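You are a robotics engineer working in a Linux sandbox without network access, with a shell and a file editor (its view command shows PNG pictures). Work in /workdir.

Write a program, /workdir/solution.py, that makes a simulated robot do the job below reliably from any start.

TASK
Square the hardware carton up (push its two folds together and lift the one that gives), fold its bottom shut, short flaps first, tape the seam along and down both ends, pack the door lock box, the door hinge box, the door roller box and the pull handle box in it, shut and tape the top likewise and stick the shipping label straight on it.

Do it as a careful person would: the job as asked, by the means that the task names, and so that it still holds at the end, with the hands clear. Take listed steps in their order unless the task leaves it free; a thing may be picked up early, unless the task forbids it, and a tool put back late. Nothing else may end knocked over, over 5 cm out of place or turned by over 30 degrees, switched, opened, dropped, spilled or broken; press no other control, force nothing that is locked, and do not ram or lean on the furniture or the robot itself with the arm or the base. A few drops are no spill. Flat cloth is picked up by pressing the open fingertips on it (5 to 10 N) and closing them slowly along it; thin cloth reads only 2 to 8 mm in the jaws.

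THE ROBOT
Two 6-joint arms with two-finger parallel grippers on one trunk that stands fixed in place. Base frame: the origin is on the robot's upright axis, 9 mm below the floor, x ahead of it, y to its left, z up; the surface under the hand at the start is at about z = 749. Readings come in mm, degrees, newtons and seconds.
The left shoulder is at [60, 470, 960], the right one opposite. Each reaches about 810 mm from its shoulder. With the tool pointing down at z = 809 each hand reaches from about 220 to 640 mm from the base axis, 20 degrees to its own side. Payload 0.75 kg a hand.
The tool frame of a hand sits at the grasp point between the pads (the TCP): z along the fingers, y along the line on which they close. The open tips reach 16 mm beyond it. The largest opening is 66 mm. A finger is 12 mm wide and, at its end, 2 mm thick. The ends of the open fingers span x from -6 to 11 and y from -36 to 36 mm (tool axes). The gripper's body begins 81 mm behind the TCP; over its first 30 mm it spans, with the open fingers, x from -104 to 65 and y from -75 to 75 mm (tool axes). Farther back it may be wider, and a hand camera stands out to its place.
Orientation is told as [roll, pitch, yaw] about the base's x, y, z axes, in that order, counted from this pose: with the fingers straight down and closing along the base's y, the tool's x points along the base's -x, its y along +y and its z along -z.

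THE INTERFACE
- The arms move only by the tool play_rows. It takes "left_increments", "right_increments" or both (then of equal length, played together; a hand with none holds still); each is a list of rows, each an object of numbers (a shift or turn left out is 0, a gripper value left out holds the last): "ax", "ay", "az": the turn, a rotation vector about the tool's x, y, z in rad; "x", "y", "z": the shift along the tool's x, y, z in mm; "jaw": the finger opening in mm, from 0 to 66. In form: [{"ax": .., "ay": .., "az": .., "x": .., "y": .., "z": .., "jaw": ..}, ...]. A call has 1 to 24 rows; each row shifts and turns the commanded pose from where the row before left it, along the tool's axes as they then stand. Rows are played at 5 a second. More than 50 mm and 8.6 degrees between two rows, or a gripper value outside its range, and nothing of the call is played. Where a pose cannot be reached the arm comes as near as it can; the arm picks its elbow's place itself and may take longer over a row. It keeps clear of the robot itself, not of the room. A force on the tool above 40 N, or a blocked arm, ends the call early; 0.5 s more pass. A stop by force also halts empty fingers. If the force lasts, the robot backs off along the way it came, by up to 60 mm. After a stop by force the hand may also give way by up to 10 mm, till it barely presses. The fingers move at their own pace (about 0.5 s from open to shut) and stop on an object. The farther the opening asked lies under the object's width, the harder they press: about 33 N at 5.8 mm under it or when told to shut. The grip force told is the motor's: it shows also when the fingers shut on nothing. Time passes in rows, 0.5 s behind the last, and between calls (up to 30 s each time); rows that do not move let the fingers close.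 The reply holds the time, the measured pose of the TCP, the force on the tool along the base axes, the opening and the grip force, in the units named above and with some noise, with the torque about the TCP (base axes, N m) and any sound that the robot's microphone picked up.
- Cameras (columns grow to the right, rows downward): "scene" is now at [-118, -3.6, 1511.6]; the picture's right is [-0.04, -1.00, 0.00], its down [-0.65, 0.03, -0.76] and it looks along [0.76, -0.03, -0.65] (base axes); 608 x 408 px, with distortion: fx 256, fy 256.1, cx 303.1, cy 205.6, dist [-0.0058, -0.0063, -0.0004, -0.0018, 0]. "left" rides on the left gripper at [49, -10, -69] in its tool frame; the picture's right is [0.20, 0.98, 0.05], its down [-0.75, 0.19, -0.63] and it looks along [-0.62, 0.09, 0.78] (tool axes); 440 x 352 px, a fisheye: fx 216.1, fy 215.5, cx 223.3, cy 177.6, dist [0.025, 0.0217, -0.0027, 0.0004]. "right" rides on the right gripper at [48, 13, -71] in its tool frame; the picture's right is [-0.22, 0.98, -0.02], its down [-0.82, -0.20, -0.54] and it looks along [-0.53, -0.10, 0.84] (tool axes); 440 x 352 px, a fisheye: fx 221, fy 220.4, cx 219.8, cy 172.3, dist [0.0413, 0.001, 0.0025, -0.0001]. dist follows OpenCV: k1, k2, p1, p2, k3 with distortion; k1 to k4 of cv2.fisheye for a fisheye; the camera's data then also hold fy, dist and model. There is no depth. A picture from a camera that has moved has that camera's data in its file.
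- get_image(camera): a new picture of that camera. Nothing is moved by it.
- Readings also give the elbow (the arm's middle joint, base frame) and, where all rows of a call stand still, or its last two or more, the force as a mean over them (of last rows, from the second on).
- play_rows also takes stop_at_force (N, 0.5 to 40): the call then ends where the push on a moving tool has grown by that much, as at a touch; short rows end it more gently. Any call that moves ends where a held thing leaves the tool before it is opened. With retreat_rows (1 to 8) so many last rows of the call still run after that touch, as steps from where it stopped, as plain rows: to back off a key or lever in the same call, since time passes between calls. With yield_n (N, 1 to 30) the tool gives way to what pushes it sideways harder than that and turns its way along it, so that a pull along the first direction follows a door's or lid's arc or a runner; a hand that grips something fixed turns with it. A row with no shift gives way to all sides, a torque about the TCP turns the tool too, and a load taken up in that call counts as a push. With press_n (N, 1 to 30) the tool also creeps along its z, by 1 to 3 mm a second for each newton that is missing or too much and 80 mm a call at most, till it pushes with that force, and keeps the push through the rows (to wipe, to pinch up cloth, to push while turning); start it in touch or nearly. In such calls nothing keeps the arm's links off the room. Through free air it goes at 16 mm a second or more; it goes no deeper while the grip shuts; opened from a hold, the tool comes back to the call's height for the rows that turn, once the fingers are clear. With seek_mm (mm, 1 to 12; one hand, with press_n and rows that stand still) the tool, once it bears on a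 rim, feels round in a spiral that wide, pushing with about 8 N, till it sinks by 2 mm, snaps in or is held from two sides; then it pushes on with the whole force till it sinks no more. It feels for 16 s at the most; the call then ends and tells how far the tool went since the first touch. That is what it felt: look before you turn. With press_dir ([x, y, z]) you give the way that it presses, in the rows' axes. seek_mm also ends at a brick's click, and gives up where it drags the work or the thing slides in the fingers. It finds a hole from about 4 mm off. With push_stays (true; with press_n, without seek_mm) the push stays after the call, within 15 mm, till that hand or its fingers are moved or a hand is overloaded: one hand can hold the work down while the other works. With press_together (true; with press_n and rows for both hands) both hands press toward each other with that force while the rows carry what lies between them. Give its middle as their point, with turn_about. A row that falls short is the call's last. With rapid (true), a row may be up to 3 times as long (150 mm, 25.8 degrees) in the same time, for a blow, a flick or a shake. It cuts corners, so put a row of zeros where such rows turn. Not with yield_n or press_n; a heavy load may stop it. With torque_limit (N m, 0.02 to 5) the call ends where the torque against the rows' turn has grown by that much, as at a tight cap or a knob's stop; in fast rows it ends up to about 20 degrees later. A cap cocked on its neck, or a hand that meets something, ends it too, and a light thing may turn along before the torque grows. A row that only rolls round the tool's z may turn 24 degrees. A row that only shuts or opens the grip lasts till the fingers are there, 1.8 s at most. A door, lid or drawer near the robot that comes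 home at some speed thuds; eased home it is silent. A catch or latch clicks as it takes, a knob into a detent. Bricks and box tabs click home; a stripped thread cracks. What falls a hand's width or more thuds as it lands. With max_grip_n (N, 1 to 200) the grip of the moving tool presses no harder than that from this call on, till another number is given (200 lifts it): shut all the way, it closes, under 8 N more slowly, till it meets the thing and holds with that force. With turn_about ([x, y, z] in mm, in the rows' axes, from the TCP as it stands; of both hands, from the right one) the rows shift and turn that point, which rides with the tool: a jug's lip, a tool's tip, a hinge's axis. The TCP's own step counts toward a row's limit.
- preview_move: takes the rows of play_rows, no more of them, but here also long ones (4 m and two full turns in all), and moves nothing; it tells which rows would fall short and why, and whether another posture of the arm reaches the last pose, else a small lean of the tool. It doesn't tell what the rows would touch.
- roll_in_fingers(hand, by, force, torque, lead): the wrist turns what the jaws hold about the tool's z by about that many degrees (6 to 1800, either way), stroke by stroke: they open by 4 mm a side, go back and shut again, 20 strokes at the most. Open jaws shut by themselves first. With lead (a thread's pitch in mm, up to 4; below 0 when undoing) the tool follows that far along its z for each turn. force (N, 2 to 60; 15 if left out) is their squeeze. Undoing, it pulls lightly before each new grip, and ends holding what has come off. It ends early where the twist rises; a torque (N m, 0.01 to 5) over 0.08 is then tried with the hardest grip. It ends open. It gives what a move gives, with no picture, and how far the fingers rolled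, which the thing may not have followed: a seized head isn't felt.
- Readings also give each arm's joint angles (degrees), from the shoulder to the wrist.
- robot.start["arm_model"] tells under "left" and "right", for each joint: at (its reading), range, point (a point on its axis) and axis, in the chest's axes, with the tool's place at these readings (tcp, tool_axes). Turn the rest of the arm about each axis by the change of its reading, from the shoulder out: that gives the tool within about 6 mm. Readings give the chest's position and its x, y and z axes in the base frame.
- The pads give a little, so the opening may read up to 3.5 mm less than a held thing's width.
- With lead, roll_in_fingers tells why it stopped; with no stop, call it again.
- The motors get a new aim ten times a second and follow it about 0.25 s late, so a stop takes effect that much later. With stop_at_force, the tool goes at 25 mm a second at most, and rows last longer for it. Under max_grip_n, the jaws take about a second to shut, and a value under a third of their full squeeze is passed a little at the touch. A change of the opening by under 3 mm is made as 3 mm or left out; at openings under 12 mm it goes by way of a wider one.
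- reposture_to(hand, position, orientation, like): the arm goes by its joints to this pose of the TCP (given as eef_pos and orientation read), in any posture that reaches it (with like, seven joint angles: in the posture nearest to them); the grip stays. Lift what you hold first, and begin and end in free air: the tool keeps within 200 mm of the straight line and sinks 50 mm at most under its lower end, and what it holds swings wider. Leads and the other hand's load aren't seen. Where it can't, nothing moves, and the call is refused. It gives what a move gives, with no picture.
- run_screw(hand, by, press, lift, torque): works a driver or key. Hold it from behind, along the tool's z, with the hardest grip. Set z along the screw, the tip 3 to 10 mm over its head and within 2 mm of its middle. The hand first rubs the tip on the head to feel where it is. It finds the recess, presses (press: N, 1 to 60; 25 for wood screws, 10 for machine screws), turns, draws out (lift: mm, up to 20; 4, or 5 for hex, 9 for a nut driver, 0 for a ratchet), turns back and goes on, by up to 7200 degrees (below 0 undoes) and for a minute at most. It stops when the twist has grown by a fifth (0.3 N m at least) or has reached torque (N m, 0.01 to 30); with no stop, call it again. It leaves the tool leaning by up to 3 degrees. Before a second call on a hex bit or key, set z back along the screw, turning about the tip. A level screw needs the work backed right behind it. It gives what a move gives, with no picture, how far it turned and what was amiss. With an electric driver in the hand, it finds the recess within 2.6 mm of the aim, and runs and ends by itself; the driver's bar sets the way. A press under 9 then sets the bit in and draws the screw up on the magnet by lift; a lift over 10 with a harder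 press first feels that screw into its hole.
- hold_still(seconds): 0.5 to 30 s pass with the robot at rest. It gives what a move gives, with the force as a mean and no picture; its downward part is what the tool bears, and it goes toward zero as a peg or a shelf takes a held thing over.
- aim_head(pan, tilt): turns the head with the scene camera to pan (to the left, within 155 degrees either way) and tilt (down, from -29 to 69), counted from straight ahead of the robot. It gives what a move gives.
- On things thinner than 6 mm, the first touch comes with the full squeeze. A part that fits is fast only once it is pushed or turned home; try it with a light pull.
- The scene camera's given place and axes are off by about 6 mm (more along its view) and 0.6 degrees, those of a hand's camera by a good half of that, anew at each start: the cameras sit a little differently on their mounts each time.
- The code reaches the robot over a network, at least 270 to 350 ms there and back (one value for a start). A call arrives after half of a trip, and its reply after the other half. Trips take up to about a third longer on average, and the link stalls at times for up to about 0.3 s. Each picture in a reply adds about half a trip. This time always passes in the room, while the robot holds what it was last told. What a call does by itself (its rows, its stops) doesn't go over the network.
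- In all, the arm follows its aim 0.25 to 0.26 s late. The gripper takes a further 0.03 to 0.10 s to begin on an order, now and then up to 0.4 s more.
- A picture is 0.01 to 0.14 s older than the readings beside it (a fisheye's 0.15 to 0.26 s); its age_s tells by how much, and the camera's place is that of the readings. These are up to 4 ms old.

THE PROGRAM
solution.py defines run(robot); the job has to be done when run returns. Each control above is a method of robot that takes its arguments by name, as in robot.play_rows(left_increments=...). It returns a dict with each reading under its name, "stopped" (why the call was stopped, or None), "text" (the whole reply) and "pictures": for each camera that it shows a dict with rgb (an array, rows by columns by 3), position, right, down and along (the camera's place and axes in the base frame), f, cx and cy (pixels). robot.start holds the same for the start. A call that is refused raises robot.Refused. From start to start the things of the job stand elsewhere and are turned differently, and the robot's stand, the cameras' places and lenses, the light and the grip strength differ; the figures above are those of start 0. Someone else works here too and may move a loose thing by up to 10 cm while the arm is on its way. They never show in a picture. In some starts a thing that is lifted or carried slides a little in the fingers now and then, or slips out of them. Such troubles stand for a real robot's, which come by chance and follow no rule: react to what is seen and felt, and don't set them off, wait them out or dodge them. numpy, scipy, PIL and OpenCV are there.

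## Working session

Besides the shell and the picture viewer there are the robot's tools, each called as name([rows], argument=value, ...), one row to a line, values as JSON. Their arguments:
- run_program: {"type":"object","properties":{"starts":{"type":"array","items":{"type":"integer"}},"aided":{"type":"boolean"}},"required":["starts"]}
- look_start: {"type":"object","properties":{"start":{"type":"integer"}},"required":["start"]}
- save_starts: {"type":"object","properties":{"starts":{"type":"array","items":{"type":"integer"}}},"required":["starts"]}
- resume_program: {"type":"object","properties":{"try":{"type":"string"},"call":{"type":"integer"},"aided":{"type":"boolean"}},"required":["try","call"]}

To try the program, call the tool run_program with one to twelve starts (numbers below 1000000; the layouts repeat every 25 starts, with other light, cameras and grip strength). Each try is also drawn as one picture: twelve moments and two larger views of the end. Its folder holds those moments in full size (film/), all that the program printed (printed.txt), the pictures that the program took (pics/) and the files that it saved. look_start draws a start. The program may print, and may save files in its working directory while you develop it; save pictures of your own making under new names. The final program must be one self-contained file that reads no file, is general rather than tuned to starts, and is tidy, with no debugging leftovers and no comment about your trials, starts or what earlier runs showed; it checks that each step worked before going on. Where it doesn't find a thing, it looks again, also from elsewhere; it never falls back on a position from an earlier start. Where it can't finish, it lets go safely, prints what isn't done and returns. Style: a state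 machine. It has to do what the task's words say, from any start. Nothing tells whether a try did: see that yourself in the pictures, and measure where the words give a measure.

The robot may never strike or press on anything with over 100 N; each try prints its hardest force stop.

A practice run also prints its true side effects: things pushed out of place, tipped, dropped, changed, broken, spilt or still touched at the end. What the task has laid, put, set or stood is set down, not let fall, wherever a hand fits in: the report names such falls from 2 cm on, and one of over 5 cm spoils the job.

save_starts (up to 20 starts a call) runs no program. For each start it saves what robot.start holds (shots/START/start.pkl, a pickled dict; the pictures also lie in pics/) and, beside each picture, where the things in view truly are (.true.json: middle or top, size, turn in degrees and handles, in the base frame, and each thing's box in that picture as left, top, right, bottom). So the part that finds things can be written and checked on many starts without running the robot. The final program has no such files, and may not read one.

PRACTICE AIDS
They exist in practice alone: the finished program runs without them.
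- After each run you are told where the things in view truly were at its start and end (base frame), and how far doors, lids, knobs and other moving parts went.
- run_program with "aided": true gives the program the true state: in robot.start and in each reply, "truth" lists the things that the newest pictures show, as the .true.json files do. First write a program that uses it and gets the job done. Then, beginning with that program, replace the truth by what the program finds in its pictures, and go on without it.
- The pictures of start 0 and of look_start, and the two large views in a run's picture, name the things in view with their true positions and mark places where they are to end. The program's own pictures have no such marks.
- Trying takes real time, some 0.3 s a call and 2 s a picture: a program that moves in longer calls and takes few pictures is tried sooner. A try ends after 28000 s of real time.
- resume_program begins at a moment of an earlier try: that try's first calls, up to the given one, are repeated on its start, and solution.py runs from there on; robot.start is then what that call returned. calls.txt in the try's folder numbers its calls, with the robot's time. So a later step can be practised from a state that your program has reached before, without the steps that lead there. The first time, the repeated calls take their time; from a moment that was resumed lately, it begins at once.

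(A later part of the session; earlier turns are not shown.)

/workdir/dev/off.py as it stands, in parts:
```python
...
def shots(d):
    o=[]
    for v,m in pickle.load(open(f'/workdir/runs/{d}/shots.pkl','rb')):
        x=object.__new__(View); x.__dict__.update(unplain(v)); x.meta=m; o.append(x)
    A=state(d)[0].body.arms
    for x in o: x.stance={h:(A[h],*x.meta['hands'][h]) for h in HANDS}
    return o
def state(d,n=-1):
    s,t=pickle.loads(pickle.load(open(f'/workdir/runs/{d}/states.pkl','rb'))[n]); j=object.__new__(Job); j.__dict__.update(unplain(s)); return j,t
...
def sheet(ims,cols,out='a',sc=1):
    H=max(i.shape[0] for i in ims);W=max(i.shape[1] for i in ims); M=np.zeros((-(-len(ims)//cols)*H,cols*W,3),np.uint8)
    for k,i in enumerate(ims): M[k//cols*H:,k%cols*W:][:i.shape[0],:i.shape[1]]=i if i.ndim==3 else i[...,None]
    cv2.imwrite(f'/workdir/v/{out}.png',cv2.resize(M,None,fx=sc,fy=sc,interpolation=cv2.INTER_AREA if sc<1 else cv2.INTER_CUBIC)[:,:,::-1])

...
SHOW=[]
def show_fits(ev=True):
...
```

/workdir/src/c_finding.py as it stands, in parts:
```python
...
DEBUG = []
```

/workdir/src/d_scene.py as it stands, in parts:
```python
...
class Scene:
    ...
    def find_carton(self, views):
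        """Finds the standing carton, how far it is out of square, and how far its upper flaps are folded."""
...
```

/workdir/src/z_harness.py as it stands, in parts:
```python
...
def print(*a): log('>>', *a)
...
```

```bash
cd /workdir && cat src/c_finding.py src/d_scene.py
```

```text
# ----------------------------------------------------------------------------------------------------- finding

# Each colour by how its chroma differs from the bench's: the direction, and the lengths at which it begins and is full.
HUES = {"card": (-53, 0.25, 0.42), "orange": (-52, 0.45, 0.8), "red": (-15, 0.35, 0.7), "yellow": (-78, 0.3, 0.7),
        "green": (-128, 0.15, 0.45), "blue": (125, 0.08, 0.3)}
GRID = np.stack(np.meshgrid(np.arange(150, 1000, 4.0), np.arange(-780, 640, 4.0), 0, indexing="ij"), -1)[:, :, 0]


def ramp(values, low, high):
    return np.clip((values - low) / (high - low), 0, 1)


def chroma(rgb):
    """The logarithms of red and of blue over green, which do not change with the shade."""
    logs = np.log(rgb + 6)
    return logs[..., ::2] - logs[..., 1:2]


def bench_colour(views, height):
    """The bench is the bluest of the large areas in front of the robot."""
    samples = [view.sample(prism(lattice(range(330, 680, 12), range(-480, 480, 12)), height, height)) for view in views]
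    rgb = np.vstack([rgb[known & (rgb[:, 1] > 55)] for rgb, known in samples])
    order = np.argsort(chroma(rgb) @ (1, -1))
    return np.median(rgb[order[:len(order) // 2]], axis=0)


def likeness(rgb, colour, bench):
    """How much, from 0 to 1, pixels are of a colour, in a picture where the bench has the given one."""
    if colour.startswith("not "):
        return 1 - likeness(rgb, colour[4:], bench)
    tint, shade = chroma(rgb) - chroma(bench), (rgb[..., 0] + 6) / (bench[0] + 6)
    if colour == "bench":
        return ramp(np.linalg.norm(tint, axis=-1), 0.16, 0.08) * ramp(shade, 0.4, 0.55)
    if colour == "white":
        return ramp(shade, 1.15, 1.45) * ramp(np.linalg.norm(tint, axis=-1), 0.55, 0.35)
    if colour == "dark":
        return np.maximum(ramp(shade, 0.9, 0.5), ramp(shade, 1.4, 1.1) * ramp(tint @ (1, -1), 0.03, 0.15))
    direction, begins, full = HUES[colour]
    return ramp(tint @ level(direction)[:2] - 0.7 * abs(tint @ level(direction + 90)[:2]), begins, full)


def lattice(xs, ys):
    return np.array(list(itertools.product(xs, ys)), float)


def circle(x, y, radius, count=16):
    return np.array([vec(x, y) + radius * level(360 * i / count)[:2] for i in range(count)])


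def prism(outline, low, high):
    return np.array([(x, y, z) for z in (low, high) for x, y in outline])


def cuboid(length, width, low, high):
    return prism(lattice((-length / 2, length / 2), (-width / 2, width / 2)), low, high)


def best_match(maps, marks, near, leeway):
    """The cell and the yaw at which each set of marks lies best on its map, and how well. `near` is the likeliest spot."""
    rows, columns = maps[0].shape
    rim = int(max(abs(points).max() for points in marks) * 1.5 / 4) + 1
    maps = [np.pad(values.astype(np.float32), rim) for values in maps]
    distance = np.zeros((rows, columns)) if near.p is None else np.linalg.norm((GRID - near.p)[..., :2], axis=-1)
    likely = (distance < 150) * (1 - 0.25 * ramp(distance, 10, 60))
    best = -1, None, None
    for yaw in near.yaw + np.arange(-leeway, leeway, 5):
        score = likely * (1 if near.p is None else 1 - 0.25 * ramp(abs(yaw - near.yaw), 5, 30))
        for values, points in zip(maps, marks):
            cells = np.round(points @ about_z(yaw)[:2, :2].T / 4).astype(int) + rim
            score = score * sum(values[i:i + rows, j:j + columns] for i, j in cells) / len(cells)
        if score.max() > best[0]:
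            best = score.max(), np.unravel_index(score.argmax(), score.shape), yaw
    return best[1], float(best[2]), best[0] ** (1 / len(maps))


class Sighting:
    """What a picture shows of a ball of space, as a pinhole camera that is aimed at it would see it."""

    SIZE = 360

    def __init__(self, view, centre, radius):
        self.view = view
        along = unit(centre - view.p)
        right = unit(np.cross(view.R[:, 1], along))
        self.R = np.c_[right, np.cross(along, right), along]
        self.focal = self.SIZE / 2 / math.tan(math.asin(min(radius / norm(centre - view.p), 0.87)))
        across = (np.indices((self.SIZE, self.SIZE)).T - self.SIZE / 2) / self.focal
        self.rgb, self.known = view.sample(view.p + 100 * (across @ self.R[:, :2].T + along))
        self.evidence = None            # from 1 on the thing to -1 beside it

    def cover(self, parts):
        """The pixels that these convex parts cover."""
        mask = np.zeros((self.SIZE, self.SIZE), np.float32)
        for part in parts:
            seen = (part - self.view.p) @ self.R
            pixels = seen[:, :2] / np.maximum(seen[:, 2:], 10) * self.focal + self.SIZE / 2
            cv2.fillConvexPoly(mask, cv2.convexHull((16 * pixels).astype(np.int32)), 1, shift=4)
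        return mask

    def weigh(self, belongs):
        self.evidence = ((2 * belongs - 1) * self.known).astype(np.float32)

    def learn_colours(self, parts):
        """Weighs the pixels by the colours inside and round the parts."""
        inside = self.cover(parts) > 0
        around = ~inside & (cv2.dilate(inside.astype(np.uint8), np.ones((71, 71))) > 0)
        bins = (self.rgb // 8).astype(int) @ (1024, 32, 1)
        own, other = (gaussian_filter(np.bincount(bins[mask & self.known], minlength=32 ** 3).reshape(32, 32, 32)
                                      / (1.0 + (mask & self.known).sum()), 0.8).ravel() for mask in (inside, around))
        self.weigh((own / (own + other + 1e-7))[bins])


def fit_outline(shape, start, spread, sightings):
    """The numbers, within about their spread of the start, at which a shape covers just what belongs to it."""
    start, spread = vec(*start), vec(*spread)

    def merit(change):
        parts = shape(*(start + change * spread))
        return sum(np.vdot(sighting.cover(parts), sighting.evidence) for sighting in sightings) - 8 * change @ change

    change = np.zeros(len(start))
    best = merit(change)
    for step in (1, 0.4, 0.15, 0.06):
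        for _ in range(8):
            before = change
            for direction in [*(step * np.eye(len(start))[spread > 0]), None]:
                for trial in (2 * change - before,) if direction is None else (change + direction, change - direction):
                    value = merit(trial)
                    if value > best:
                        best, change = value, trial
                        break
            if change is before:
                break
    return start + change * spread
DEBUG = []


# ------------------------------------------------------------------------------------------------------ things

LENGTH, WIDTH, FLAP, CARD = 213.6, 153.6, 76.0, 3.6     # between the middles of the carton's walls
SHORT_HINGE, LONG_HINGE = 47.0, 50.5                    # from the middle of the walls to the flaps' creases
SHUT_END, OPEN_END = LONG_HINGE + CARD / 2, LONG_HINGE + FLAP
FLAT_HEIGHT = 9.0
PANEL = np.array(list(itertools.product((0, 1), (0, 1), (-0.5, 0.5))))
BOXES = {"door hinge box": ("yellow", vec(86, 50, 30)), "door lock box": ("blue", vec(112, 52, 36)),
         "door roller box": ("green", vec(74, 46, 38)), "pull handle box": ("red", vec(104, 42, 28))}
# The boxes go in in this order, in two stacks: how far off the seam, and on which box.
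STACKS = {"door hinge box": (-36, None), "door lock box": (36, None),
          "pull handle box": (36, "door lock box"), "door roller box": (-36, "door hinge box")}
STACK_X, BOX_WEIGHT = -30, 3.5
# The gun's frame sits in its roller: x toward the nose, y toward the blade, z along the roller.
ROLLER_RADIUS, GUN_THICKNESS, GUN_WEIGHT = 12.5, 58.0, 4.3
GUN_MIDDLE, GUN_GRIP, GUN_MASS_CENTRE = vec(-141, 50, 0), vec(-185, 33, -13), vec(-116, 50, 0)
LABEL_LENGTH, LABEL_WIDTH, FEEDER_HEIGHT = 114.0, 76.0, 75.5
LABEL_SHAPE = cuboid(LABEL_LENGTH, LABEL_WIDTH, 0, 0)
GUN_SHAPE = prism(lattice((-290, -164), (22, 44)), -12, 12), prism(circle(-103.6, 58.7, 54.4, 32), -24, 24)
GUN_HEAD = prism([(13, -13), (13, 13), (-15, 62), (-65, 100), (-103, 115), (-160, 100), (-160, -13)], -29, 29)
FLAT_SHAPE = cuboid(356, 252, 3, FLAT_HEIGHT)
LEAFLET_SHAPE = np.array([(x, y, z) for x in (-211, 211) for y, z in ((-90, 0), (54, 265))])


def carton_shape(skew, upper=(0, 0, 0, 0), lower=0):
    """Walls and flaps of the standing carton. The upper flaps: short left, long right, short right, long left."""
    corners = [x * LENGTH / 2 * level(0) + y * WIDTH / 2 * level(90 + skew) for x, y in ((-1, 1), (-1, -1), (1, -1), (1, 1))]
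    parts = []
    for a, b, hinge, angle in zip(corners, corners[1:] + corners, (SHORT_HINGE, LONG_HINGE) * 2, upper):
        along = unit(b - a)
        inward = np.cross(UP, along)
        panels = [(-hinge * UP, 2 * hinge * UP, -1)]
        panels += [(end * hinge * UP, FLAP * (inward * sin(fold) + end * UP * cos(fold)), 2) for end, fold in ((1, angle), (-1, lower))]
        for root, span, inset in panels:
            sides = np.array([b - a - 2 * inset * along, span, CARD * unit(np.cross(along, span))])
            parts.append(a + inset * along + root + PANEL @ sides)
    return parts


def lying_shape(skew):
    height = WIDTH * cos(skew) + CARD
    return [part @ about_x(90).T + height / 2 * UP for part in carton_shape(skew)]


class Scene:
    """Where the things are."""

    def __init__(self):
        self.bench = self.bench_outline = None
        self.boxes, self.bench_colours = {}, {}
        self.skew, self.flaps, self.upright = 0, [0] * 4, False
        self.agreement = 0              # of the last fit with the pictures, from 0 to 1
        self.flat = self.tube = self.carton = self.gun = self.label = self.leaflet = None

    def on_bench(self, spot, x=0, y=0):
        return Spot(vec(*spot.at(x, y, 0)[:2], self.bench), spot.yaw)

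    def inside_edge(self, point):
        """How far a point lies within the bench's edge."""
        return cv2.pointPolygonTest(self.bench_outline, point[:2].tolist(), True)

    def fixtures(self):
        """What has to stay where it is: the robot's own stand, the leaflet, the feeder and the label that juts out of it."""
        return [Block(Spot(vec(0, 0, 0), 0), 384, 1400, 840), self.leaflet, Block(self.on_bench(self.label, 26), 122, 124, 77),
                Block(self.on_bench(self.label), LABEL_LENGTH + 4, LABEL_WIDTH + 4, 77)]

    def gun_block(self):
        return Block(self.on_bench(self.gun, *GUN_MIDDLE[:2]), 310, 128, GUN_THICKNESS)

    def carton_block(self):
        if self.carton:
            rise = SHUT_END + FLAP * cos(min(90, *map(abs, self.flaps)))
            spread = -2 * FLAP * sin(min(0, *self.flaps[1::2]))
            return Block(self.on_bench(self.carton), LENGTH + 10, WIDTH + 10 + spread, self.carton.p[2] - self.bench + rise)
        if self.tube:
            return Block(self.on_bench(self.tube), LENGTH + 30, 2 * OPEN_END, WIDTH + CARD)
        return flat_block(self.flat)

    def obstacles(self, *skip):
        things = {"bench": Block(Spot(vec(0, 0, 0), 0), 4000, 4000, self.bench), "gun": self.gun_block(),
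                  "carton": self.carton_block(), **self.boxes}
        return self.fixtures() + [block for name, block in things.items() if name not in skip]

    # ---- finding

    def shares(self, view, points, colour):
        """How much the points look like a colour, and which of them are in sight."""
        rgb, known = view.sample(points)
        return likeness(rgb, colour, self.bench_colours[view.camera]) * known, known

    def colour_map(self, colour, height, views):
        """How much each cell of the grid, at a height above the bench, looks like a colour."""
        grid = GRID + (self.bench + height) * UP
        weights = [np.minimum(1, 400 / np.linalg.norm(grid - view.p, axis=-1)) ** 2 for view in views]
        seen, known = sum(weight * np.array(self.shares(view, grid, colour)) for view, weight in zip(views, weights))
        return (seen + 0.01) / (known + 0.05)

    def search(self, name, marks, views, near=None, leeway=180, avoid=()):
        """The rough spot of a thing, and the views that show it best. Marks are (colour, height, points)."""
        free = math.prod(block.distance(GRID.reshape(-1, 3)).reshape(GRID.shape[:2]) >= 0 for block in avoid)
        maps = [free * self.colour_map(colour, height, views) for colour, height, _ in marks]
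        cell, yaw, score = best_match(maps, [points for *_, points in marks], near or Spot(None, 0), leeway)
        DEBUG.append((name, round(float(score), 2)))
        if score < 0.3:
            raise Setback(f"the {name} is not to be seen")
        spot = Spot(GRID[cell] + self.bench * UP, yaw)
        shown = {view: math.prod(self.shares(view, spot.world(prism(points, height, height)), colour)[0].mean()
                                 for colour, height, points in marks) ** (1 / len(marks)) for view in views}
        good = [view for view in views if shown[view] > 0.4 * max(shown.values())]
        return spot, sorted(good, key=lambda view: norm(view.p - spot.p) / shown[view])[:7]

    def fit(self, shape, start, spread, views, colour=None):
        """Fits a shape to the pictures: to a given colour, or else to the colours that it has in each picture."""
        points = np.vstack(shape(*start))
        centre = (points.min(0) + points.max(0)) / 2
        sightings = [Sighting(view, centre, 25 + np.linalg.norm(points - centre, axis=1).max()) for view in views]
        for _ in range(1 if colour else 2):
            for sighting in sightings:
                if colour:
                    sighting.weigh(likeness(sighting.rgb, colour, self.bench_colours[sighting.view.camera]))
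                else:
                    sighting.learn_colours(shape(*start))
            start = fit_outline(shape, start, spread, sightings)
        cover, evidence = np.array([(sighting.cover(shape(*start)), sighting.evidence) for sighting in sightings]).swapaxes(0, 1)
        self.agreement = (cover * evidence > 0).sum() / (1 + (evidence > 0).sum() + (cover * evidence < 0).sum())
        return start

    def settle(self, shape, spot, views, colour=None, rise=0, more=(), spread=()):
        """Fits an upright shape. Returns its spot, which may be higher or lower by `rise`, and its other numbers."""
        points = np.vstack(shape(*more))
        middle = (points.min(0) + points.max(0)) / 2

        def placed(x, y, z, yaw, *numbers):
            return [Spot(vec(x, y, z), yaw).world(part - middle) for part in shape(*numbers)]

        x, y, z, yaw, *numbers = self.fit(placed, (*spot.world(middle), spot.yaw, *more), (5, 5, rise, 3, *spread), views, colour)
        return Spot(Spot(vec(x, y, z), yaw).world(-middle), yaw), *numbers

    def survey(self, views):
        self.bench = self.bench or 745.0
        for camera in (*HANDS, SCENE):
            self.bench_colours[camera] = bench_colour([view for view in views if view.camera == camera], self.bench)
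        for _ in range(2):
            self.bench = self.find_label(views, rise=5).p[2] - FEEDER_HEIGHT
        bare = cv2.erode((self.colour_map("bench", 0, views) > 0.6).astype(np.uint8), np.ones((5, 5)))
        _, areas = cv2.connectedComponents(bare)
        ahead = areas[(bare > 0) & (abs(GRID[..., 0] - 520) < 200) & (abs(GRID[..., 1]) < 430)]
        self.bench_outline = cv2.convexHull(GRID[np.isin(areas, ahead), :2].astype(np.float32))
        self.find_leaflet(views)
        self.find_flat(views)
        self.find_gun(views)
        for name in BOXES:
            self.find_box(name, views)

    def find_flat(self, views):
        marks = [("card", FLAT_HEIGHT, lattice(np.linspace(-172, 172, 9), np.linspace(-120, 120, 5)))]
        spot, views = self.search("carton", marks, views, Spot(None, -180), 90)
        spot, = self.settle(lambda: [FLAT_SHAPE], spot, views, "card")
        # The slot between the flaps of the upper layer tells which way round it lies.
        lines = np.array([[(x, y, FLAT_HEIGHT) for y in (*range(-120, -55, 8), *range(60, 125, 8))] for x in range(-37, -22)])
        self.flat = max((Spot(spot.p, wrap(spot.yaw + turn + 90) - 90) for turn in (0, 180)), key=lambda way: sum(
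            np.ptp(np.median(rgb[..., 0], axis=1)) for rgb, known in (view.sample(way.world(lines)) for view in views) if known.all()))
        return self.flat

    def find_tube(self, views):
        marks = [("card", height, lattice(shift + np.linspace(-100, 100, 4), (-120, 0, 120))) for shift, height in ((-15, 6), (15, 140))]
        spot, views = self.search("carton", marks, views, self.tube, 45)
        self.tube, self.skew = self.settle(lying_shape, spot, views, "card", more=[-8], spread=[5])
        return self.tube

    def find_carton(self, views):
        """Finds the standing carton, how far it is out of square, and how far its upper flaps are folded."""
        lower = 90 if self.upright else 0
        height = SHUT_END if self.upright else OPEN_END
        loose = not self.upright and max(self.flaps) < 60
        walls = np.r_[lattice(np.linspace(-100, 100, 5), (-72, 72)), lattice((-102, 102), (-36, 0, 36))]
        walls = walls @ (level(0)[:2], level(90 + self.skew)[:2])
        marks = [("card", 4, walls), ("card", height + 44, walls), ("not card", 0, walls * (1.16, 1.24))]
        spot, views = self.search("carton", marks, views, self.carton, 45)
        self.carton, self.skew, *self.flaps = self.settle(
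            lambda skew, *flaps: carton_shape(skew, flaps, lower), spot.raised(height), views, "card",
            more=[self.skew * loose, *np.minimum(self.flaps, 85)], spread=[3 * loose, 12, 12, 12, 12])
        return self.carton

    def tape_cover(self, views):
        """The share of the seam, and of the way down each end wall, that is more orange than the card beside it."""
        across, covers = (-52, -42, -8, 8, 42, 52), []
        faces = [(UP, [[(x, y, SHUT_END) for y in across] for x in range(-90, 91, 15)])]
        faces += [(end * self.carton.x, [[(end * LENGTH / 2, y, SHUT_END - drop) for y in across] for drop in range(12, 37, 4)])
                  for end in (-1, 1)]
        for normal, points in faces:
            points, taped = self.carton.world(points), np.zeros(len(points), bool)
            for view in views:
                if unit(view.p - points[0, 2]) @ normal > 0.25:
                    rgb, known = view.sample(points)
                    orange = chroma(rgb) @ level(HUES["orange"][0])[:2]
                    taped |= known.all(1) & (orange[:, 2:4].min(1) - np.median(orange[:, [0, 1, 4, 5]], axis=1) > 0.15)
            covers.append(taped.mean())
        return covers

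    def find_leaflet(self, views):
        marks = [("white", height, lattice(range(-200, 201, 25), [0.54 * height - 90])) for height in (8, 130, 250)]
        marks.append(("not white", 0, lattice(range(-200, 201, 25), [-102])))
        spot, views = self.search("leaflet", marks, views, Spot(None, -90), 60)
        spot, = self.settle(lambda: [LEAFLET_SHAPE], spot, views)
        self.leaflet = Block(spot, 424, 196, 267)

    def find_box(self, name, views, near=None):
        colour, size = BOXES[name]
        base = near.p[2] - self.bench if near else 0
        along = np.linspace(-0.4, 0.4, 7) * size[0]
        marks = [(colour, base + size[2], lattice(along, size[1] * vec(0.27, 0.38))),
                 ("white", base + size[2], lattice(along, size[1] * vec(-0.33, 0.02)))]
        spot, views = self.search(name, marks, views, near, avoid=[] if near else [self.gun_block(), self.carton_block(), self.leaflet])
        known = self.boxes[name].length / size[0] if name in self.boxes else None
        spot, scale = self.settle(lambda scale: [scale * cuboid(*size[:2], 0, size[2])], spot.raised(base), views,
                                  more=[known or 1], spread=[0 if known else 0.04])
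        self.boxes[name] = Block(spot, *(scale * size))
        return self.boxes[name]

    def find_gun(self, views, near=None):
        marks = [("red", 36, lattice(range(-280, -170, 12), [33])), ("orange", 52, circle(-105, 57, 47)), ("red", 52, circle(-105, 57, 24))]
        spot, views = self.search("tape gun", marks, views, near)
        self.gun, = self.settle(lambda: GUN_SHAPE, spot.raised(GUN_THICKNESS / 2), views)
        return self.gun

    def find_hold(self, views, tool, hold):
        """How the gun sits in the hand."""
        def shape(*slip):
            p, R = hold.slipped(*slip)
            return [tool.p + (p + part @ R.T) @ tool.R.T for part in GUN_SHAPE]

        return hold.slipped(*self.fit(shape, (0, 0, 0), (4, 1, 3), views))

    def find_label(self, views, rise=0):
        marks = [("white", FEEDER_HEIGHT, lattice(range(-50, 51, 20), range(-30, 31, 20))),
                 ("dark", FEEDER_HEIGHT - 8, lattice((66, 76), range(-50, 51, 20)))]
        spot, views = self.search("label", marks, views, self.label, avoid=[self.leaflet] if self.leaflet else [])
        self.label, = self.settle(lambda: [LABEL_SHAPE], spot.raised(FEEDER_HEIGHT), views, rise=rise)
        return self.label

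    def shows_label(self, views, spot):
        face = spot.world(prism(lattice(range(-48, 49, 12), range(-30, 31, 12)), 0, 0))
        return max(self.shares(view, face, "white")[0].mean() for view in views) > 0.4

    def find_held_label(self, views, tool, grip):
        """How the label sits between the fingers."""
        def shape(slant, depth, aside, droop):
            return [tool.p + grip._replace(slant=slant, depth=depth, aside=aside).outline(droop) @ tool.R.T]

        slant, depth, aside, _ = self.fit(shape, (grip.slant, grip.depth, grip.aside, 5), (5, 4, 4, 5), views)
        if self.agreement < 0.6:
            raise Setback("the label is not between the fingers")
        return grip._replace(slant=slant, depth=depth, aside=aside)

    def find_stuck_label(self, views, near):
        height = near.p[2] - self.bench
        marks = [("not card", height, lattice(range(-50, 51, 20), range(-30, 31, 20))), ("card", height, lattice((-70, 70), (-20, 0, 20)))]
        spot, views = self.search("label", marks, views, near, 45)
        label, = self.settle(lambda: [LABEL_SHAPE], spot.raised(height), views)
        if norm(label.p - near.p) > 45 or not self.shows_label(views, label):
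            raise Setback("the label is not on the carton")
        return label


def flat_block(flat):
    return Block(flat, LENGTH + WIDTH, 2 * OPEN_END, FLAT_HEIGHT)
```

View /workdir/runs/105_start28/film.png

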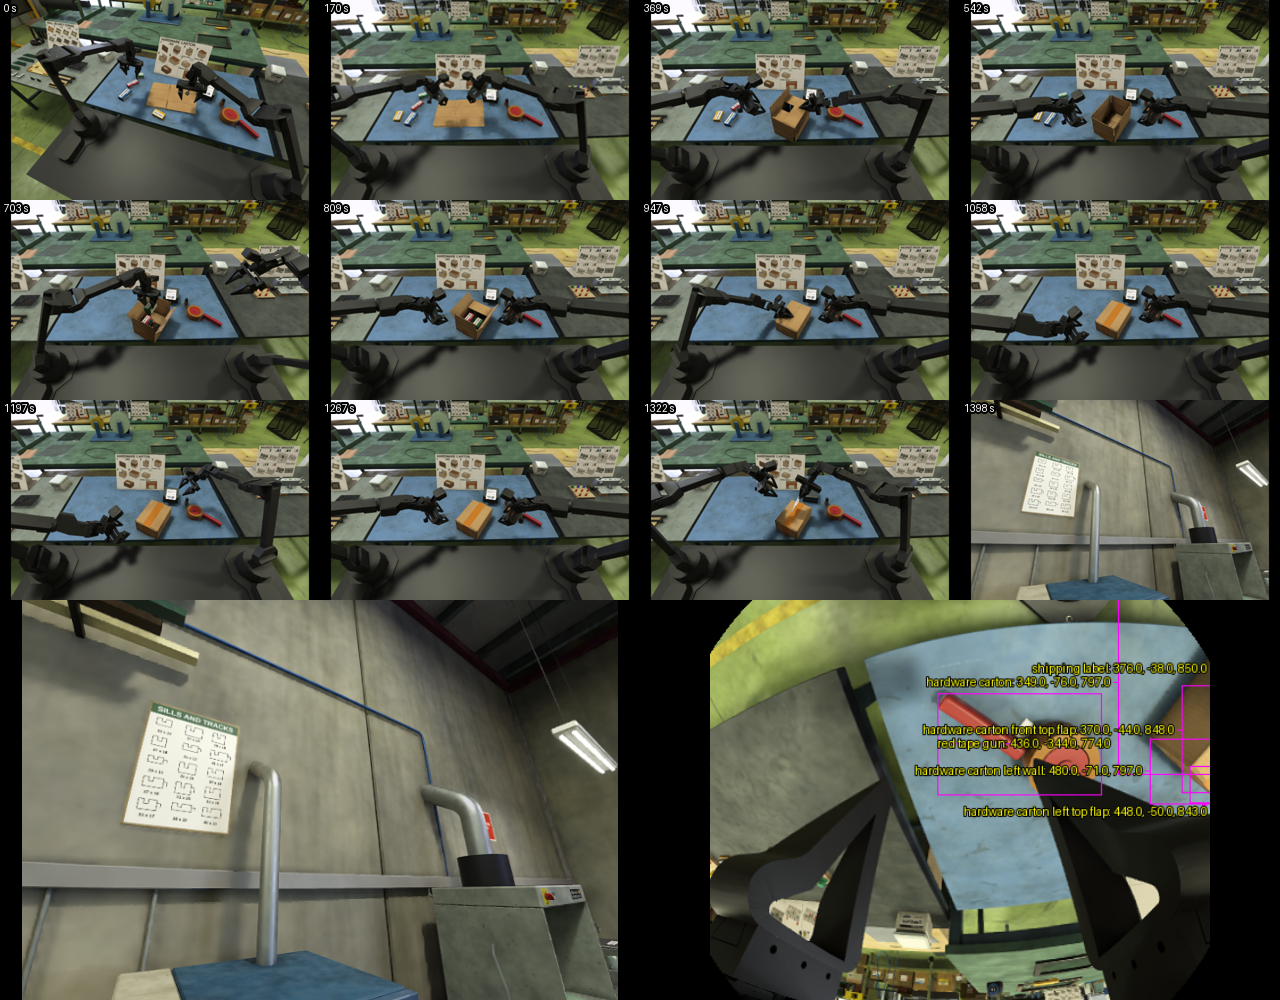

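```bash
cd /workdir && ./rg 105_start26 85 170 260
```

```text
--- 105_start26
#87 |l 381,80,749 f-4,6,17 |r 427,-141,761 f-9,-12,4 C 480,-3,753 y-109 w2
#88 |r 502,78,881 e5,-4,3 f-11,-12,3 C 524,119,803 y-109 w135
#90 |l 347,93,781 |r 433,-128,993 C 499,73,825 y-110 w90
== stand_up @90 t=158
#91 |l 370,185,998 |r 392,-62,1000 (slr47) {tube 1,-2 -0° s0}
#95 |r 341,-440,984
#96 |l 351,136,902 (slr50) {tube 1,-4 0° s0}
#100 |l 415,101,902 g2.3
#101 |l 425,36,1022 f-11,15,-7 g2.3 C 382,15,914 y-57 w89 up0,-55,17
#102 |l 401,60,963 f9,-12,3 g2.3 C 355,-1,873 y-32 w88
#103 |l 394,68,1054 e2,2,1 f-10,11,-6
== true_up @103 t=190
#104 |l 270,140,1051 |r 269,-151,1045 e2,-2,-4 (slr53) {carton -8,-4 2° s-7 -5,7,-3,-3}
#108 |l 349,82,1032 e0,-1,3 f-8,9,-5 |r 343,-89,1029 f-9,-9,-5
#109 |l 351,88,973 f6,-11,1 g2.3 |r 368,-100,973 f-10,-8,-4 g2.3 C 363,-9,876 y-32 w99
#110 |l 359,85,1028 |r 362,-96,1029 f-10,-11,-6 C 369,-10,873 y-33 w96
== true_up @110 t=209
#111 |l 270,141,1049 |r 269,-149,1049 (slr56) {carton 0,-2 1° s3 8,6,2,1}
== fold_short_flaps @114 t=213
#115 |l 277,132,1049 |r 275,-155,1049 (slr59) {carton 0,-2 0° s3 9,6,2,1}
#119 |l 255,62,985 |r 493,-68,982 e0,0,4 (slr62) {carton -20,4 15° s-12 46,-23,-16,1}
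== fold_short_flaps @122 t=222
#123 |l 259,141,1049 |r 259,-150,1048 (slr65) {carton -30,5 3° s-14 50,6,-28,-7}
#127 |l 223,67,984 e1,2,-2 |r 468,-54,1002 e2,1,23 f2,1,15 C 370,-6,873 y-32 w96 (slr68) {carton -7,-1 19° s-13 50,-23,-5,-6}
== fold_short_flaps @130 t=233
#131 |l 271,136,1047 |r 270,-151,1049 C 354,-10,873 y-35 w94 (slr71) {carton -18,-1 3° s-6 56,8,-12,-6}
#135 |l 221,62,984 |r 464,-68,980 e3,-1,2 (slr74) {carton -32,1 18° s-3 56,-18,-23,-11}
== fold_short_flaps @138 t=244
#139 |l 239,141,1051 |r 240,-159,1048 C 348,-9,873 y-36 w92 (slr77) {carton -23,-2 4° s-7 56,6,-15,-9}
#143 |l 375,104,1041 |r 242,-116,1039
#144 |l 392,96,895 |r 242,-116,1039
#146 |r 258,-122,892
#147 |l 430,104,895 e2,0,2 |r 291,-114,891 C 380,-28,873 y-47 w67
#148 |l 248,160,1142 |r 238,-172,1015
#149 |l 261,138,1051 |r 238,-172,1015
#151 |r 258,-152,1048 (slr80) {carton 0,-2 1° s-25 0,3,1,0}
#155 |l 261,137,1051
#156 |l 249,157,1086 e0,-1,3
#157 |l 242,173,1159
#158 |l 221,207,1179
#160 |r 259,-150,1048
#161 |r 246,-171,1081
#162 |r 237,-185,1156
#163 |r 215,-219,1178 e0,1,3
== fold_short_flaps @164 t=296
#165 |l 288,115,1048 |r 279,-168,1047 (slr83) {carton -9,2 1° s-29 2,-3,-5,-5}
#169 |l 289,115,1046
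#170 |l 276,134,1081
```

```bash
cd /workdir && ./rg 105_start25 140 200 240
```

```text
--- 105_start25
#143 |l 423,180,905 g2.3
#144 |l 403,67,1041 g2.3 C 425,76,922 y-70 w89 up-1,-37,44
#145 |l 381,94,970 g2.3 C 345,28,877 y-28 w88
#146 |l 353,106,1049
== true_up @146 t=274
#147 |l 369,49,1218 e1,-3,-1 |r 260,-122,1057 e1,1,5
#149 |l 251,169,1053 (slr77) {carton 3,-1 1° s-3 2,1,5,2}
== fold_short_flaps @152 t=282
#153 |l 254,172,1052 |r 262,-120,1054 (slr80) {carton 3,-1 1° s-3 3,2,4,2}
#157 |l 226,89,989 |r 480,-22,983 e3,-4,2 f15,8,0 (slr83) {carton 3,-2 0° s-2 -4,0,5,2}
#161 |l 253,78,920 |r 443,-4,897 e2,-3,2 f-6,-10,5 C 348,21,875 y-24 w88 rb=141
#162 |l 252,77,920 |r 444,-4,892 e3,-3,0 rb=148
#164 |l 230,94,990 e2,3,1 |r 426,7,1022 C 351,19,875 y-24 w87 rb=100
== fold_short_flaps @164 t=313
#165 |l 255,171,1053 |r 262,-121,1054 (slr86) {carton -1,1 -0° s0 2,-2,85,1}
#169 |l 226,79,988 |r 485,-23,984 e3,-5,3 f-11,-6,0 (slr89) {carton 0,1 1° s0 -6,-2,86,1}
#173 |l 225,79,988
#174 |l 225,78,1018
#175 |l 206,87,1088
#176 |l 203,134,1121
#178 |r 484,-22,975 e-1,0,3
#179 |r 443,-63,1108
== fold_short_flaps @180 t=336
#181 |l 258,163,1052 |r 263,-125,1053 (slr92) {carton 0,0 0° s0 1,-2,86,0}
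#185 |l 259,165,1053
#186 |l 245,184,1087
#187 |l 236,196,1158
#188 |l 214,231,1178
#190 |r 264,-127,1052
#191 |r 251,-148,1085
#192 |r 242,-162,1160
#193 |r 221,-197,1180
== fold_short_flaps @194 t=356
#195 |l 257,164,1050 |r 263,-126,1052 (slr95) {carton 0,0 0° s0 1,-2,89,0}
#199 |l 226,75,990 |r 484,-19,983 (slr98) {carton -1,1 0° s0 -6,-3,85,0}
```

```bash
cd /workdir && ./sv 105_start26 59,60,61,62,63,64 3 1 && cat dev/off.py | head -80; ls dev
```

```text
"""offline helpers"""
import glob,pickle,os,sys,time
for f in sorted(glob.glob('/workdir/src/[a-y]_*.py')): exec(compile(open(f).read(),f,'exec'))
np.set_printoptions(precision=1,suppress=True,linewidth=200)
_h=open('/workdir/src/z_harness.py').read(); exec(_h[_h.index('def unplain'):_h.index('class Enough')])
def I(v): return ','.join(str(int(round(x))) for x in np.ravel(v))
def shots(d):
    o=[]
    for v,m in pickle.load(open(f'/workdir/runs/{d}/shots.pkl','rb')):
        x=object.__new__(View); x.__dict__.update(unplain(v)); x.meta=m; o.append(x)
    A=state(d)[0].body.arms
    for x in o: x.stance={h:(A[h],*x.meta['hands'][h]) for h in HANDS}
    return o
def state(d,n=-1):
    s,t=pickle.loads(pickle.load(open(f'/workdir/runs/{d}/states.pkl','rb'))[n]); j=object.__new__(Job); j.__dict__.update(unplain(s)); return j,t
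def runs(*pats): return [os.path.basename(d) for p in pats for d in sorted(glob.glob(f'/workdir/runs/{p}*'))]
def sheet(ims,cols,out='a',sc=1):
    H=max(i.shape[0] for i in ims);W=max(i.shape[1] for i in ims); M=np.zeros((-(-len(ims)//cols)*H,cols*W,3),np.uint8)
    for k,i in enumerate(ims): M[k//cols*H:,k%cols*W:][:i.shape[0],:i.shape[1]]=i if i.ndim==3 else i[...,None]
    cv2.imwrite(f'/workdir/v/{out}.png',cv2.resize(M,None,fx=sc,fy=sc,interpolation=cv2.INTER_AREA if sc<1 else cv2.INTER_CUBIC)[:,:,::-1])

def use_truth():
    g=globals(); g['DEV']={}; exec(_h[_h.index('def true_carton'):_h.index('def clog')],g); exec(open('/workdir/dev/truth.py').read(),g)
def fake(j,verbose=True):
    """dry run: no physics; the scene is as expected"""
    b=j.body; b.readings={'time_s':0}; j.scene.__dict__={**Scene().__dict__,**j.scene.__dict__}
    Body.call=lambda s,c,**k:{'stopped':None}; Body.joints=lambda s,h:s.arms[h].q; Body.look=lambda s,*c:[]
    class Any(float):
        __lt__=__gt__=lambda s,o:(o in(17,28))
        __sub__=lambda s,o:0
    Body.gap=lambda s,h:Any(1)
    for k in ('flat','tube','carton','gun','label'): setattr(Scene,'find_'+k,lambda s,*a,k=k,**kw:getattr(s,k))
    Scene.find_box=lambda s,n,*a,**k:s.boxes[n]; Scene.find_hold=lambda s,v,t,h:h
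    j.worst={}; j.flips=[]
    def play(s,tracks,**o):
        out=''
        for h,t in tracks.items():
            a=s.arms[h]; Q=np.array([a.q]+[x[0] for x in t]); m=np.minimum(Q-JOINT_LOW,JOINT_HIGH-Q).min(0); d=abs(np.diff(Q,axis=0)).max()
            for x in t: a.row_to(*x)
            if Q[:,4].min()<0<Q[:,4].max(): j.flips.append(j.state[:9]+h[0].upper())
            c=min(clearance(hand_points(a.pose(q),a.jaw),j.scene.fixtures()) for q in Q)
            out+=f' |{h[0]} n{len(t)} m{m.min():.0f}(q{m.argmin()}) d{d:.0f} c{c:.0f}'
            w=j.worst.setdefault(j.state,[99,0,999]); w[:]=min(w[0],round(m.min())),max(w[1],round(d)),min(w[2],round(c))
        if verbose: print(j.state,out)
    Body.play=play
    return j

def dense_hand(a,jaw=None):
    jaw=(a.jaw or 0) if jaw is None else jaw
    def box(x,y,z): return list(itertools.product(*[np.linspace(l,h,int((h-l)/10)+2) for l,h in (x,y,z)]))
    P=box((-20,20),(-75,75),(-103,-81))+box((-104,-20),(-22,22),(-140,-102))+box((20,65),(-22,22),(-103,-65))+box((-30,30),(-32,32),(-235,-103))
    for z in np.linspace(-81,16,14):
        w=np.interp(z,(-55,-20,16),(24,14,6)); t=np.interp(z,(-55,-20,16),(29,15,2))
        P+=[(x*w,s*(jaw/2+k*t),z) for x in(-1,0,1) for s in(-1,1) for k in(0,.5,1)]
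    return a.p+np.array(P)@a.R.T

def ortho(v,spot,z,x0,x1,y0,y1,res=1.0):
    X,Y=np.meshgrid(np.arange(x0,x1,res),np.arange(y1,y0,-res)); P=spot.world(np.stack([X,Y,0*X+z],-1).reshape(-1,3))
    uv=v.project(P).reshape(*X.shape,2).astype(np.float32); return cv2.remap(v.rgb,uv[...,0],uv[...,1],cv2.INTER_CUBIC)

def layouts():
    import json
    L={}
    for d in glob.glob('/workdir/shots/*'):
        for f in glob.glob(d+'/pics/*.true.json'):
            for t in json.load(open(f))['things']: L.setdefault(int(os.path.basename(d))%25,{}).setdefault(t['name'],t)
    return dict(sorted(L.items()))

def arm_gap(A,al,ar,extra=None):
    out=[]
    for h,a in ((LEFT,al),(RIGHT,ar)):
        q=A[h].postures(a)
        if not q: return -99
        *_,e,w=A[h].links(q[0]); out.append((dense_hand(a),np.linspace(e,w,20)))
    (hl,fl),(hr,fr)=out
    if extra is not None: hr=np.vstack([hr,extra])
    return min(cdist(hl,hr).min(),cdist(hl,fr).min()-35,cdist(fl,hr).min()-35,cdist(fl,fr).min()-70)
def fine_ease(arm,P):
    Q=[Aim(*blend(a,b,t)) for a,b in zip(P,P[1:]) for t in np.linspace(0,1,8)]; return arm.best_ease(Q)
def trace(arm,P,k=0):
an1.py
cal0.py
camlib.py
col.py
dl.py
dr.py
dry.py
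e1.py
e2.py
e3.py
e4.py
e5.py
e6.py
fc.py
fitk.py
fitk2.py
fitk3.py
fitk4.py
fitk5.py
kin.py
last.sh
lay.py
lib0.py
lib1.py
lib2.py
mk.sh
mont.py
off.py
orth.py
p1.py
p2.py
plan1.py
q.py
see1.py
see2.py
see3.py
st1.py
st2.py
t1.py
t2.py
t3.py
truepose.py
truth.py
why.py
wp.py
x.py
```

View /workdir/v/a.png

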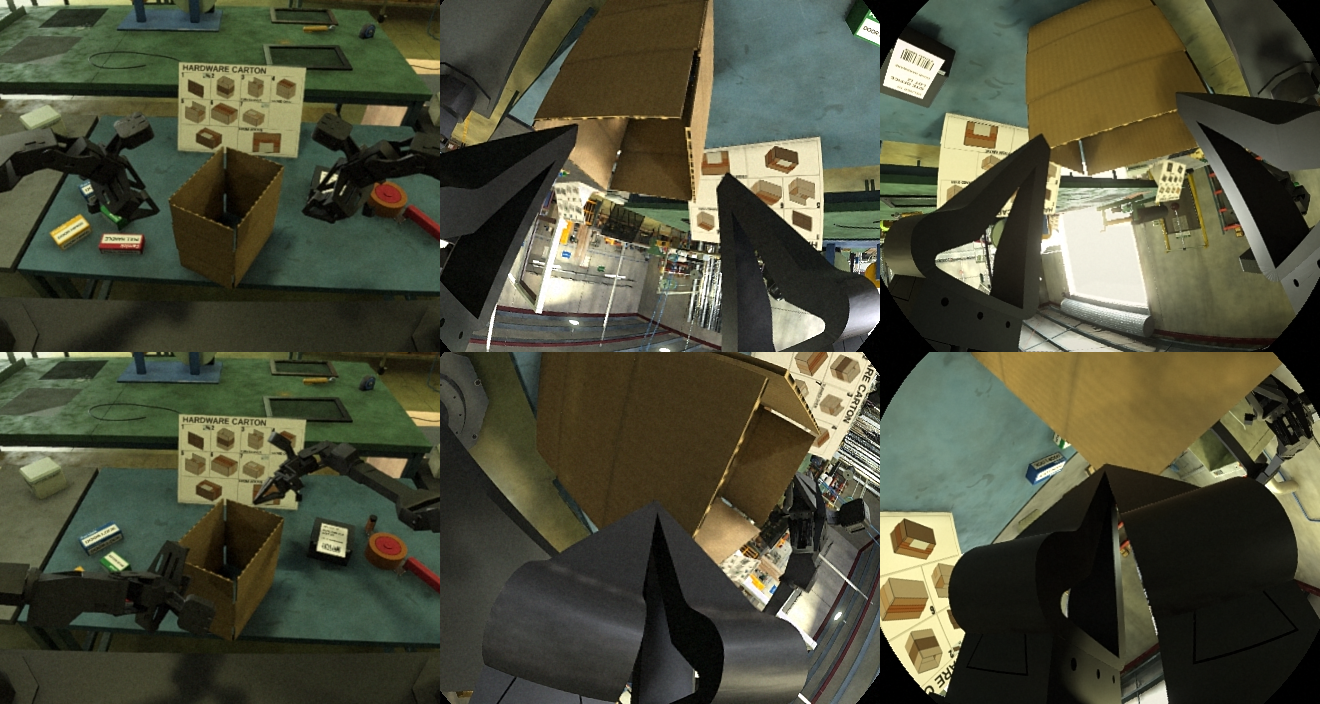

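```bash
cd /workdir && cat dev/see3.py; cat src/c_camera.py | sed -n 1,70p; cat src/a_geometry.py | sed -n 60,170p
```

```text
exec(open('/workdir/dev/off.py').read())
exec(open('/workdir/dev/see2.py').read().split("if __name__")[0].split('\n',1)[1])
show_fits()
S=Scene(); S.survey(survey_views('056_start5')[0]); SHOW.clear()
for r in runs(*sys.argv[1:]):
    for g in groups(shots(r)):
        m=g[-1].meta; arm,q,gap=g[-1].stance[RIGHT]
        if not 17<gap<28 or RIGHT not in [v.camera for v in g]: continue
        t=arm.pose(q); T=m['truth']['red tape gun']; c=vec(*T['centre']); v=vec(*T['handles'][0])-c
        R=Rotation.align_vectors([v,-t.R[:,1]],[vec(-93.3,-17.3,0),vec(0,1,0)],weights=[np.inf,1])[0].as_matrix()
        H=GunHold(t.R.T@(c-R@GUN_MIDDLE-t.p),t.R.T@R); o=f"{r[:3]} true {I(H.p)} a{atan2(H.R[0,0],H.R[2,0]):.1f}"
        for cams,h0 in (('rs',GUN_HOLD),('r',GUN_HOLD),('rs',GUN_HOLD.slipped(8,-8,6))):
            h=S.find_hold([v for v in g if v.camera[0] in cams],t,h0); o+=f" | {I((h.p-H.p)@H.R)} a{atan2(h.R[0,0],h.R[2,0]):.1f}"
        print(o)
sheet(SHOW[-3]+SHOW[-1],4,sc=0.8)

# ----------------------------------------------------------------------------------------------------- cameras

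BALL = np.array([unit(v) for v in itertools.product((-1, 0, 1), repeat=3) if any(v)])


class View:
    """A picture, with the lens and the place of its camera."""

    def __init__(self, camera, picture, stance):
        self.camera, self.stance = camera, stance       # the stance holds (arm, joints, opening) for each hand
        self.arm, self.q, _ = stance.get(camera, (None, None, None))
        self.rgb = np.ascontiguousarray(picture["rgb"], np.uint8)
        self.focal = vec(picture["f"], picture.get("fy", picture["f"]))
        self.centre = vec(picture["cx"], picture["cy"])
        self.lens = vec(*picture.get("dist", [0] * 5))
        self.fisheye = picture.get("model") == "fisheye"
        u, _, vt = np.linalg.svd(np.array([picture["right"], picture["down"], picture["along"]], float).T)
        self.p, self.R = self.mount = vec(*picture["position"]), u @ vt
        if self.arm:
            p, R = self.arm.forward(self.q)
            self.mount = R.T @ (self.p - p), R.T @ self.R

    def place(self, error):
        """Puts the camera where it truly is, given the error of its mount (a shift and a turn in its own axes)."""
        p, R = self.mount
        if self.arm:
            tool = self.arm.pose(self.q)
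            p, R = tool.p + tool.R @ p, tool.R @ R
        self.p, self.R = p + R @ error[:3], R @ from_rotvec(error[3:])

    def project(self, points):
        seen = (points - self.p) @ self.R
        across, depth = seen[..., :2], seen[..., 2:]
        if self.fisheye:
            radius = np.linalg.norm(across, axis=-1, keepdims=True) + 1e-9
            angle = np.minimum(np.arctan2(radius, depth), 1.7)
            flat = across / radius * angle * np.polyval([*self.lens[3::-1], 1], angle ** 2)
        else:
            k1, k2, p1, p2, k3 = self.lens
            flat = np.clip(across / np.maximum(depth, 1), -1.5, 1.5)
            r2 = (flat ** 2).sum(-1, keepdims=True)
            flat = flat * (np.polyval([k3, k2, k1, 1], r2) + 2 * (flat @ (p2, p1))[..., None]) + r2 * (p2, p1)
        return flat * self.focal + self.centre

    def rays(self, pixels):
        """Unit rays through these pixels, in the camera's own axes."""
        matrix = np.r_[np.c_[np.diag(self.focal), self.centre], [[0, 0, 1]]]
        undistort = cv2.fisheye.undistortPoints if self.fisheye else cv2.undistortPoints
        flat = undistort(np.asarray(pixels, float).reshape(-1, 1, 2), matrix, self.lens)[:, 0]
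        rays = np.c_[flat, np.ones(len(flat))]
        return rays / np.linalg.norm(rays, axis=1, keepdims=True)

    def layers(self):
        """Red, green and blue, and a fourth layer that is 1 where the robot does not hide the room."""
        free = cv2.erode((cv2.blur(self.rgb.max(2), (5, 5)) > 6).astype(np.uint8), np.ones((9, 9)))
        for arm, q, jaw in self.stance.values():
            centres, radii = arm.spheres(q, jaw)
            for centre, radius in zip(centres, radii):
                if (centre - self.p) @ self.R[:, 2] > 0.7 * radius:
                    outline = self.project(centre + radius * BALL).astype(np.int32)
                    cv2.fillConvexPoly(free, cv2.convexHull(outline), 0)
        return np.dstack([self.rgb, free]).astype(np.float32)

    def sample(self, points):
        """The colours at these points, and whether they can be seen."""
        pixels = np.where((points - self.p) @ self.R[:, 2:] > 0, self.project(points), -9).astype(np.float32)
        values = cv2.remap(self.layers, pixels.reshape(-1, *pixels.shape[-2:]), None, cv2.INTER_LINEAR)
        values = values.reshape(*pixels.shape[:-1], 4)


def heading_of(v):
    return atan2(v[1], v[0])


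def about_x(angle):
    c, s = cos(angle), sin(angle)
    return np.array([[1, 0, 0], [0, c, -s], [0, s, c]])


def about_y(angle):
    c, s = cos(angle), sin(angle)
    return np.array([[c, 0, s], [0, 1, 0], [-s, 0, c]])


def about_z(angle):
    c, s = cos(angle), sin(angle)
    return np.array([[c, -s, 0], [s, c, 0], [0, 0, 1]])


def from_rotvec(degrees):
    return cv2.Rodrigues(np.radians(degrees))[0]


def to_rotvec(R):
    return Rotation.from_matrix(R).as_rotvec(degrees=True)


def pointing(heading, pitch, roll=0):
    """Tool axes for fingers that point along `heading`, `pitch` below level. At roll 0 the camera is underneath."""
    return about_z(heading) @ about_y(pitch - 90) @ TOOL_DOWN @ about_z(roll)


class Aim(namedtuple("Aim", "p R jaw force speed rows", defaults=(None, None, None, 1))):
    """A pose for the tool, with the opening and the force that the hand is to exert there."""

    def shifted(self, shift, **changes):
        return self._replace(p=self.p + shift, **{"force": None, "speed": None, "rows": 1, **changes})

    def but(self, **changes):
        return self._replace(**changes)


def blend(a, b, t):
    return a[0] + (b[0] - a[0]) * t, a[1] @ from_rotvec(to_rotvec(a[1].T @ b[1]) * t)


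class Spot(namedtuple("Spot", "p yaw")):
    """An upright frame: a point and a heading."""

    @property
    def x(self):
        return level(self.yaw)

    @property
    def y(self):
        return level(self.yaw + 90)

    def turned(self, angle):
        return Spot(self.p, self.yaw + angle)

    def raised(self, height):
        return Spot(self.p + height * UP, self.yaw)

    def toward(self, other, t):
        return Spot(self.p + (other.p - self.p) * t, self.yaw + wrap(other.yaw - self.yaw) * t)

    def at(self, x, y, z):
        return self.world(vec(x, y, z))

    def world(self, points):
        return self.p + np.asarray(points, float) @ about_z(self.yaw).T

    def local(self, points):
        return (points - self.p) @ about_z(self.yaw)

    def apart(self, other, radius=100):
        """How far a thing of this radius moves, at most, between the two spots."""
        return norm(self.p - other.p) + radius * abs(math.radians(wrap(self.yaw - other.yaw, 180)))


class Block(namedtuple("Block", "spot length width height")):
    """An obstacle that stands on its spot."""

    def distance(self, points):
        local = self.spot.local(points)
        beyond = np.c_[abs(local[:, :2]), local[:, 2]] - (self.length / 2, self.width / 2, self.height)
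        return np.linalg.norm(np.maximum(beyond, 0), axis=1) + np.minimum(beyond.max(1), 0)

    def footprint(self, step=20):
        sides = (np.linspace(-size / 2, size / 2, int(size / step) + 2) for size in (self.length, self.width))
        return self.spot.world(np.stack(np.meshgrid(*sides, 0), -1).reshape(-1, 3))


def clearance(points, blocks):
    return min((block.distance(points).min() for block in blocks), default=math.inf)


def first_good(choices, merit, enough):
    """The first choice that is good enough, or else the best."""
    best, best_merit = None, -math.inf
    for choice in choices:
        value = merit(choice)
        if value >= enough:
            return choice
        if value > best_merit:
            best, best_merit = choice, value
    return best
```

```bash
cd /workdir && sed -n 1,40p dev/see2.py; cat > dev/see4.py <<'E'
exec(open('/workdir/dev/off.py').read())
exec(open('/workdir/dev/see2.py').read().split("if __name__")[0].split('\n',1)[1])
show_fits()
r,n,i=sys.argv[1],int(sys.argv[2]),int(sys.argv[3]); k=int(sys.argv[4]) if len(sys.argv)>4 else 3
j,t=state(r,n); V=shots(r); S=j.scene; print(S.bench_colours)
c=S.find_carton(V[i:i+k]); print(c,S.skew,S.flaps,S.agreement,DEBUG)
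sheet(SHOW[-1],3)
E
python3 dev/see4.py 105_start26 114 62
```

```text
exec(open('/workdir/dev/off.py').read())
def groups(V):
    G=[]
    for v in V:
        if G and v.meta['n']==G[-1][-1].meta['n']: G[-1].append(v)
        else: G.append([v])
    return G
def true_flaps(v,c):
    o=[None]*4
    for k,t in v.meta['truth'].items():
        if k.endswith('flap') and t['pivot'][2]>c.p[2]+30:
            l=c.local(vec(*t['pivot'])); o[(0 if l[0]<0 else 2) if abs(l[0])>70 else (1 if l[1]<0 else 3)]=t['now']
    return o
if __name__=='__main__':
  S5=Scene(); S5.survey(survey_views('056_start5')[0])
  for r in runs(*sys.argv[1:]):
    for g in groups(shots(r)):
        m=g[-1].meta
        if m['state']=='calibrate' or len(g)<2 or not m['carton']: continue
        c,R,a=m['carton']; s=S5; t0=time.time(); DEBUG.clear()
        try:
          if abs(R[2,1])>.99 and a>60:
            C=Spot(c,wrap(heading_of(R[:,0])+90,180)-90); sk=wrap(heading_of(R[:,0]*cos(a)+R[:,2]*sin(a))-C.yaw-90,180); tf=true_flaps(g[-1],C)
            s.upright=c[2]<830; s.skew=0; s.flaps=[30*round((f or 0)/30) for f in tf]; s.carton=Spot(C.p+(8,-8,0),C.yaw+6); k=s.find_carton(g)
            if norm(k.p-C.p)>7 or abs(k.yaw-C.yaw)>2.7 or abs(s.skew-sk)>4 or os.environ.get("ALL"): print(r[:3],str(m['state'])[:9],''.join(v.camera[0] for v in g),I(k.p-C.p),f"{k.yaw-C.yaw:.1f}° sk{sk:.0f}{s.skew-sk:+.1f}",' '.join(f"{-99 if a is None else a:.0f}/{b:.0f}" for a,b in zip(tf or [],s.flaps)),DEBUG[0][1],f"{time.time()-t0:.1f}s")
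          elif abs(R[2,1])>.5: continue
          elif a>30:
            s.tube=s.flat=Spot(c,heading_of(R[:,0])); k=s.find_tube(g); print(r[:3],'tube',I(k.p-c),f"{k.yaw-s.flat.yaw:.1f} {a-90:.0f}/{s.skew:.0f}",DEBUG[0][1])
          else: k=s.find_flat(g); print(r[:3],'flat',I(k.p-c),f"{k.yaw-heading_of(R[:,0]):.1f}",DEBUG[0][1])
        except Setback as e: print(r,m['state'],e)
{'left': array([ 91.5, 114.9, 112.1], dtype=float32), 'right': array([ 97.8, 122.1, 106.7], dtype=float32), 'scene': array([66.7, 89.9, 74.1], dtype=float32)}
Spot(p=array([343. ,  -0.8, 872.9]), yaw=np.float64(-16.35)) -8.429999999999996 [np.float64(43.68), np.float64(-24.119999999999997), np.float64(-27.359999999999996), np.float64(0.7199999999999998)] 0.698074653196431 [('carton', 0.61)]
```

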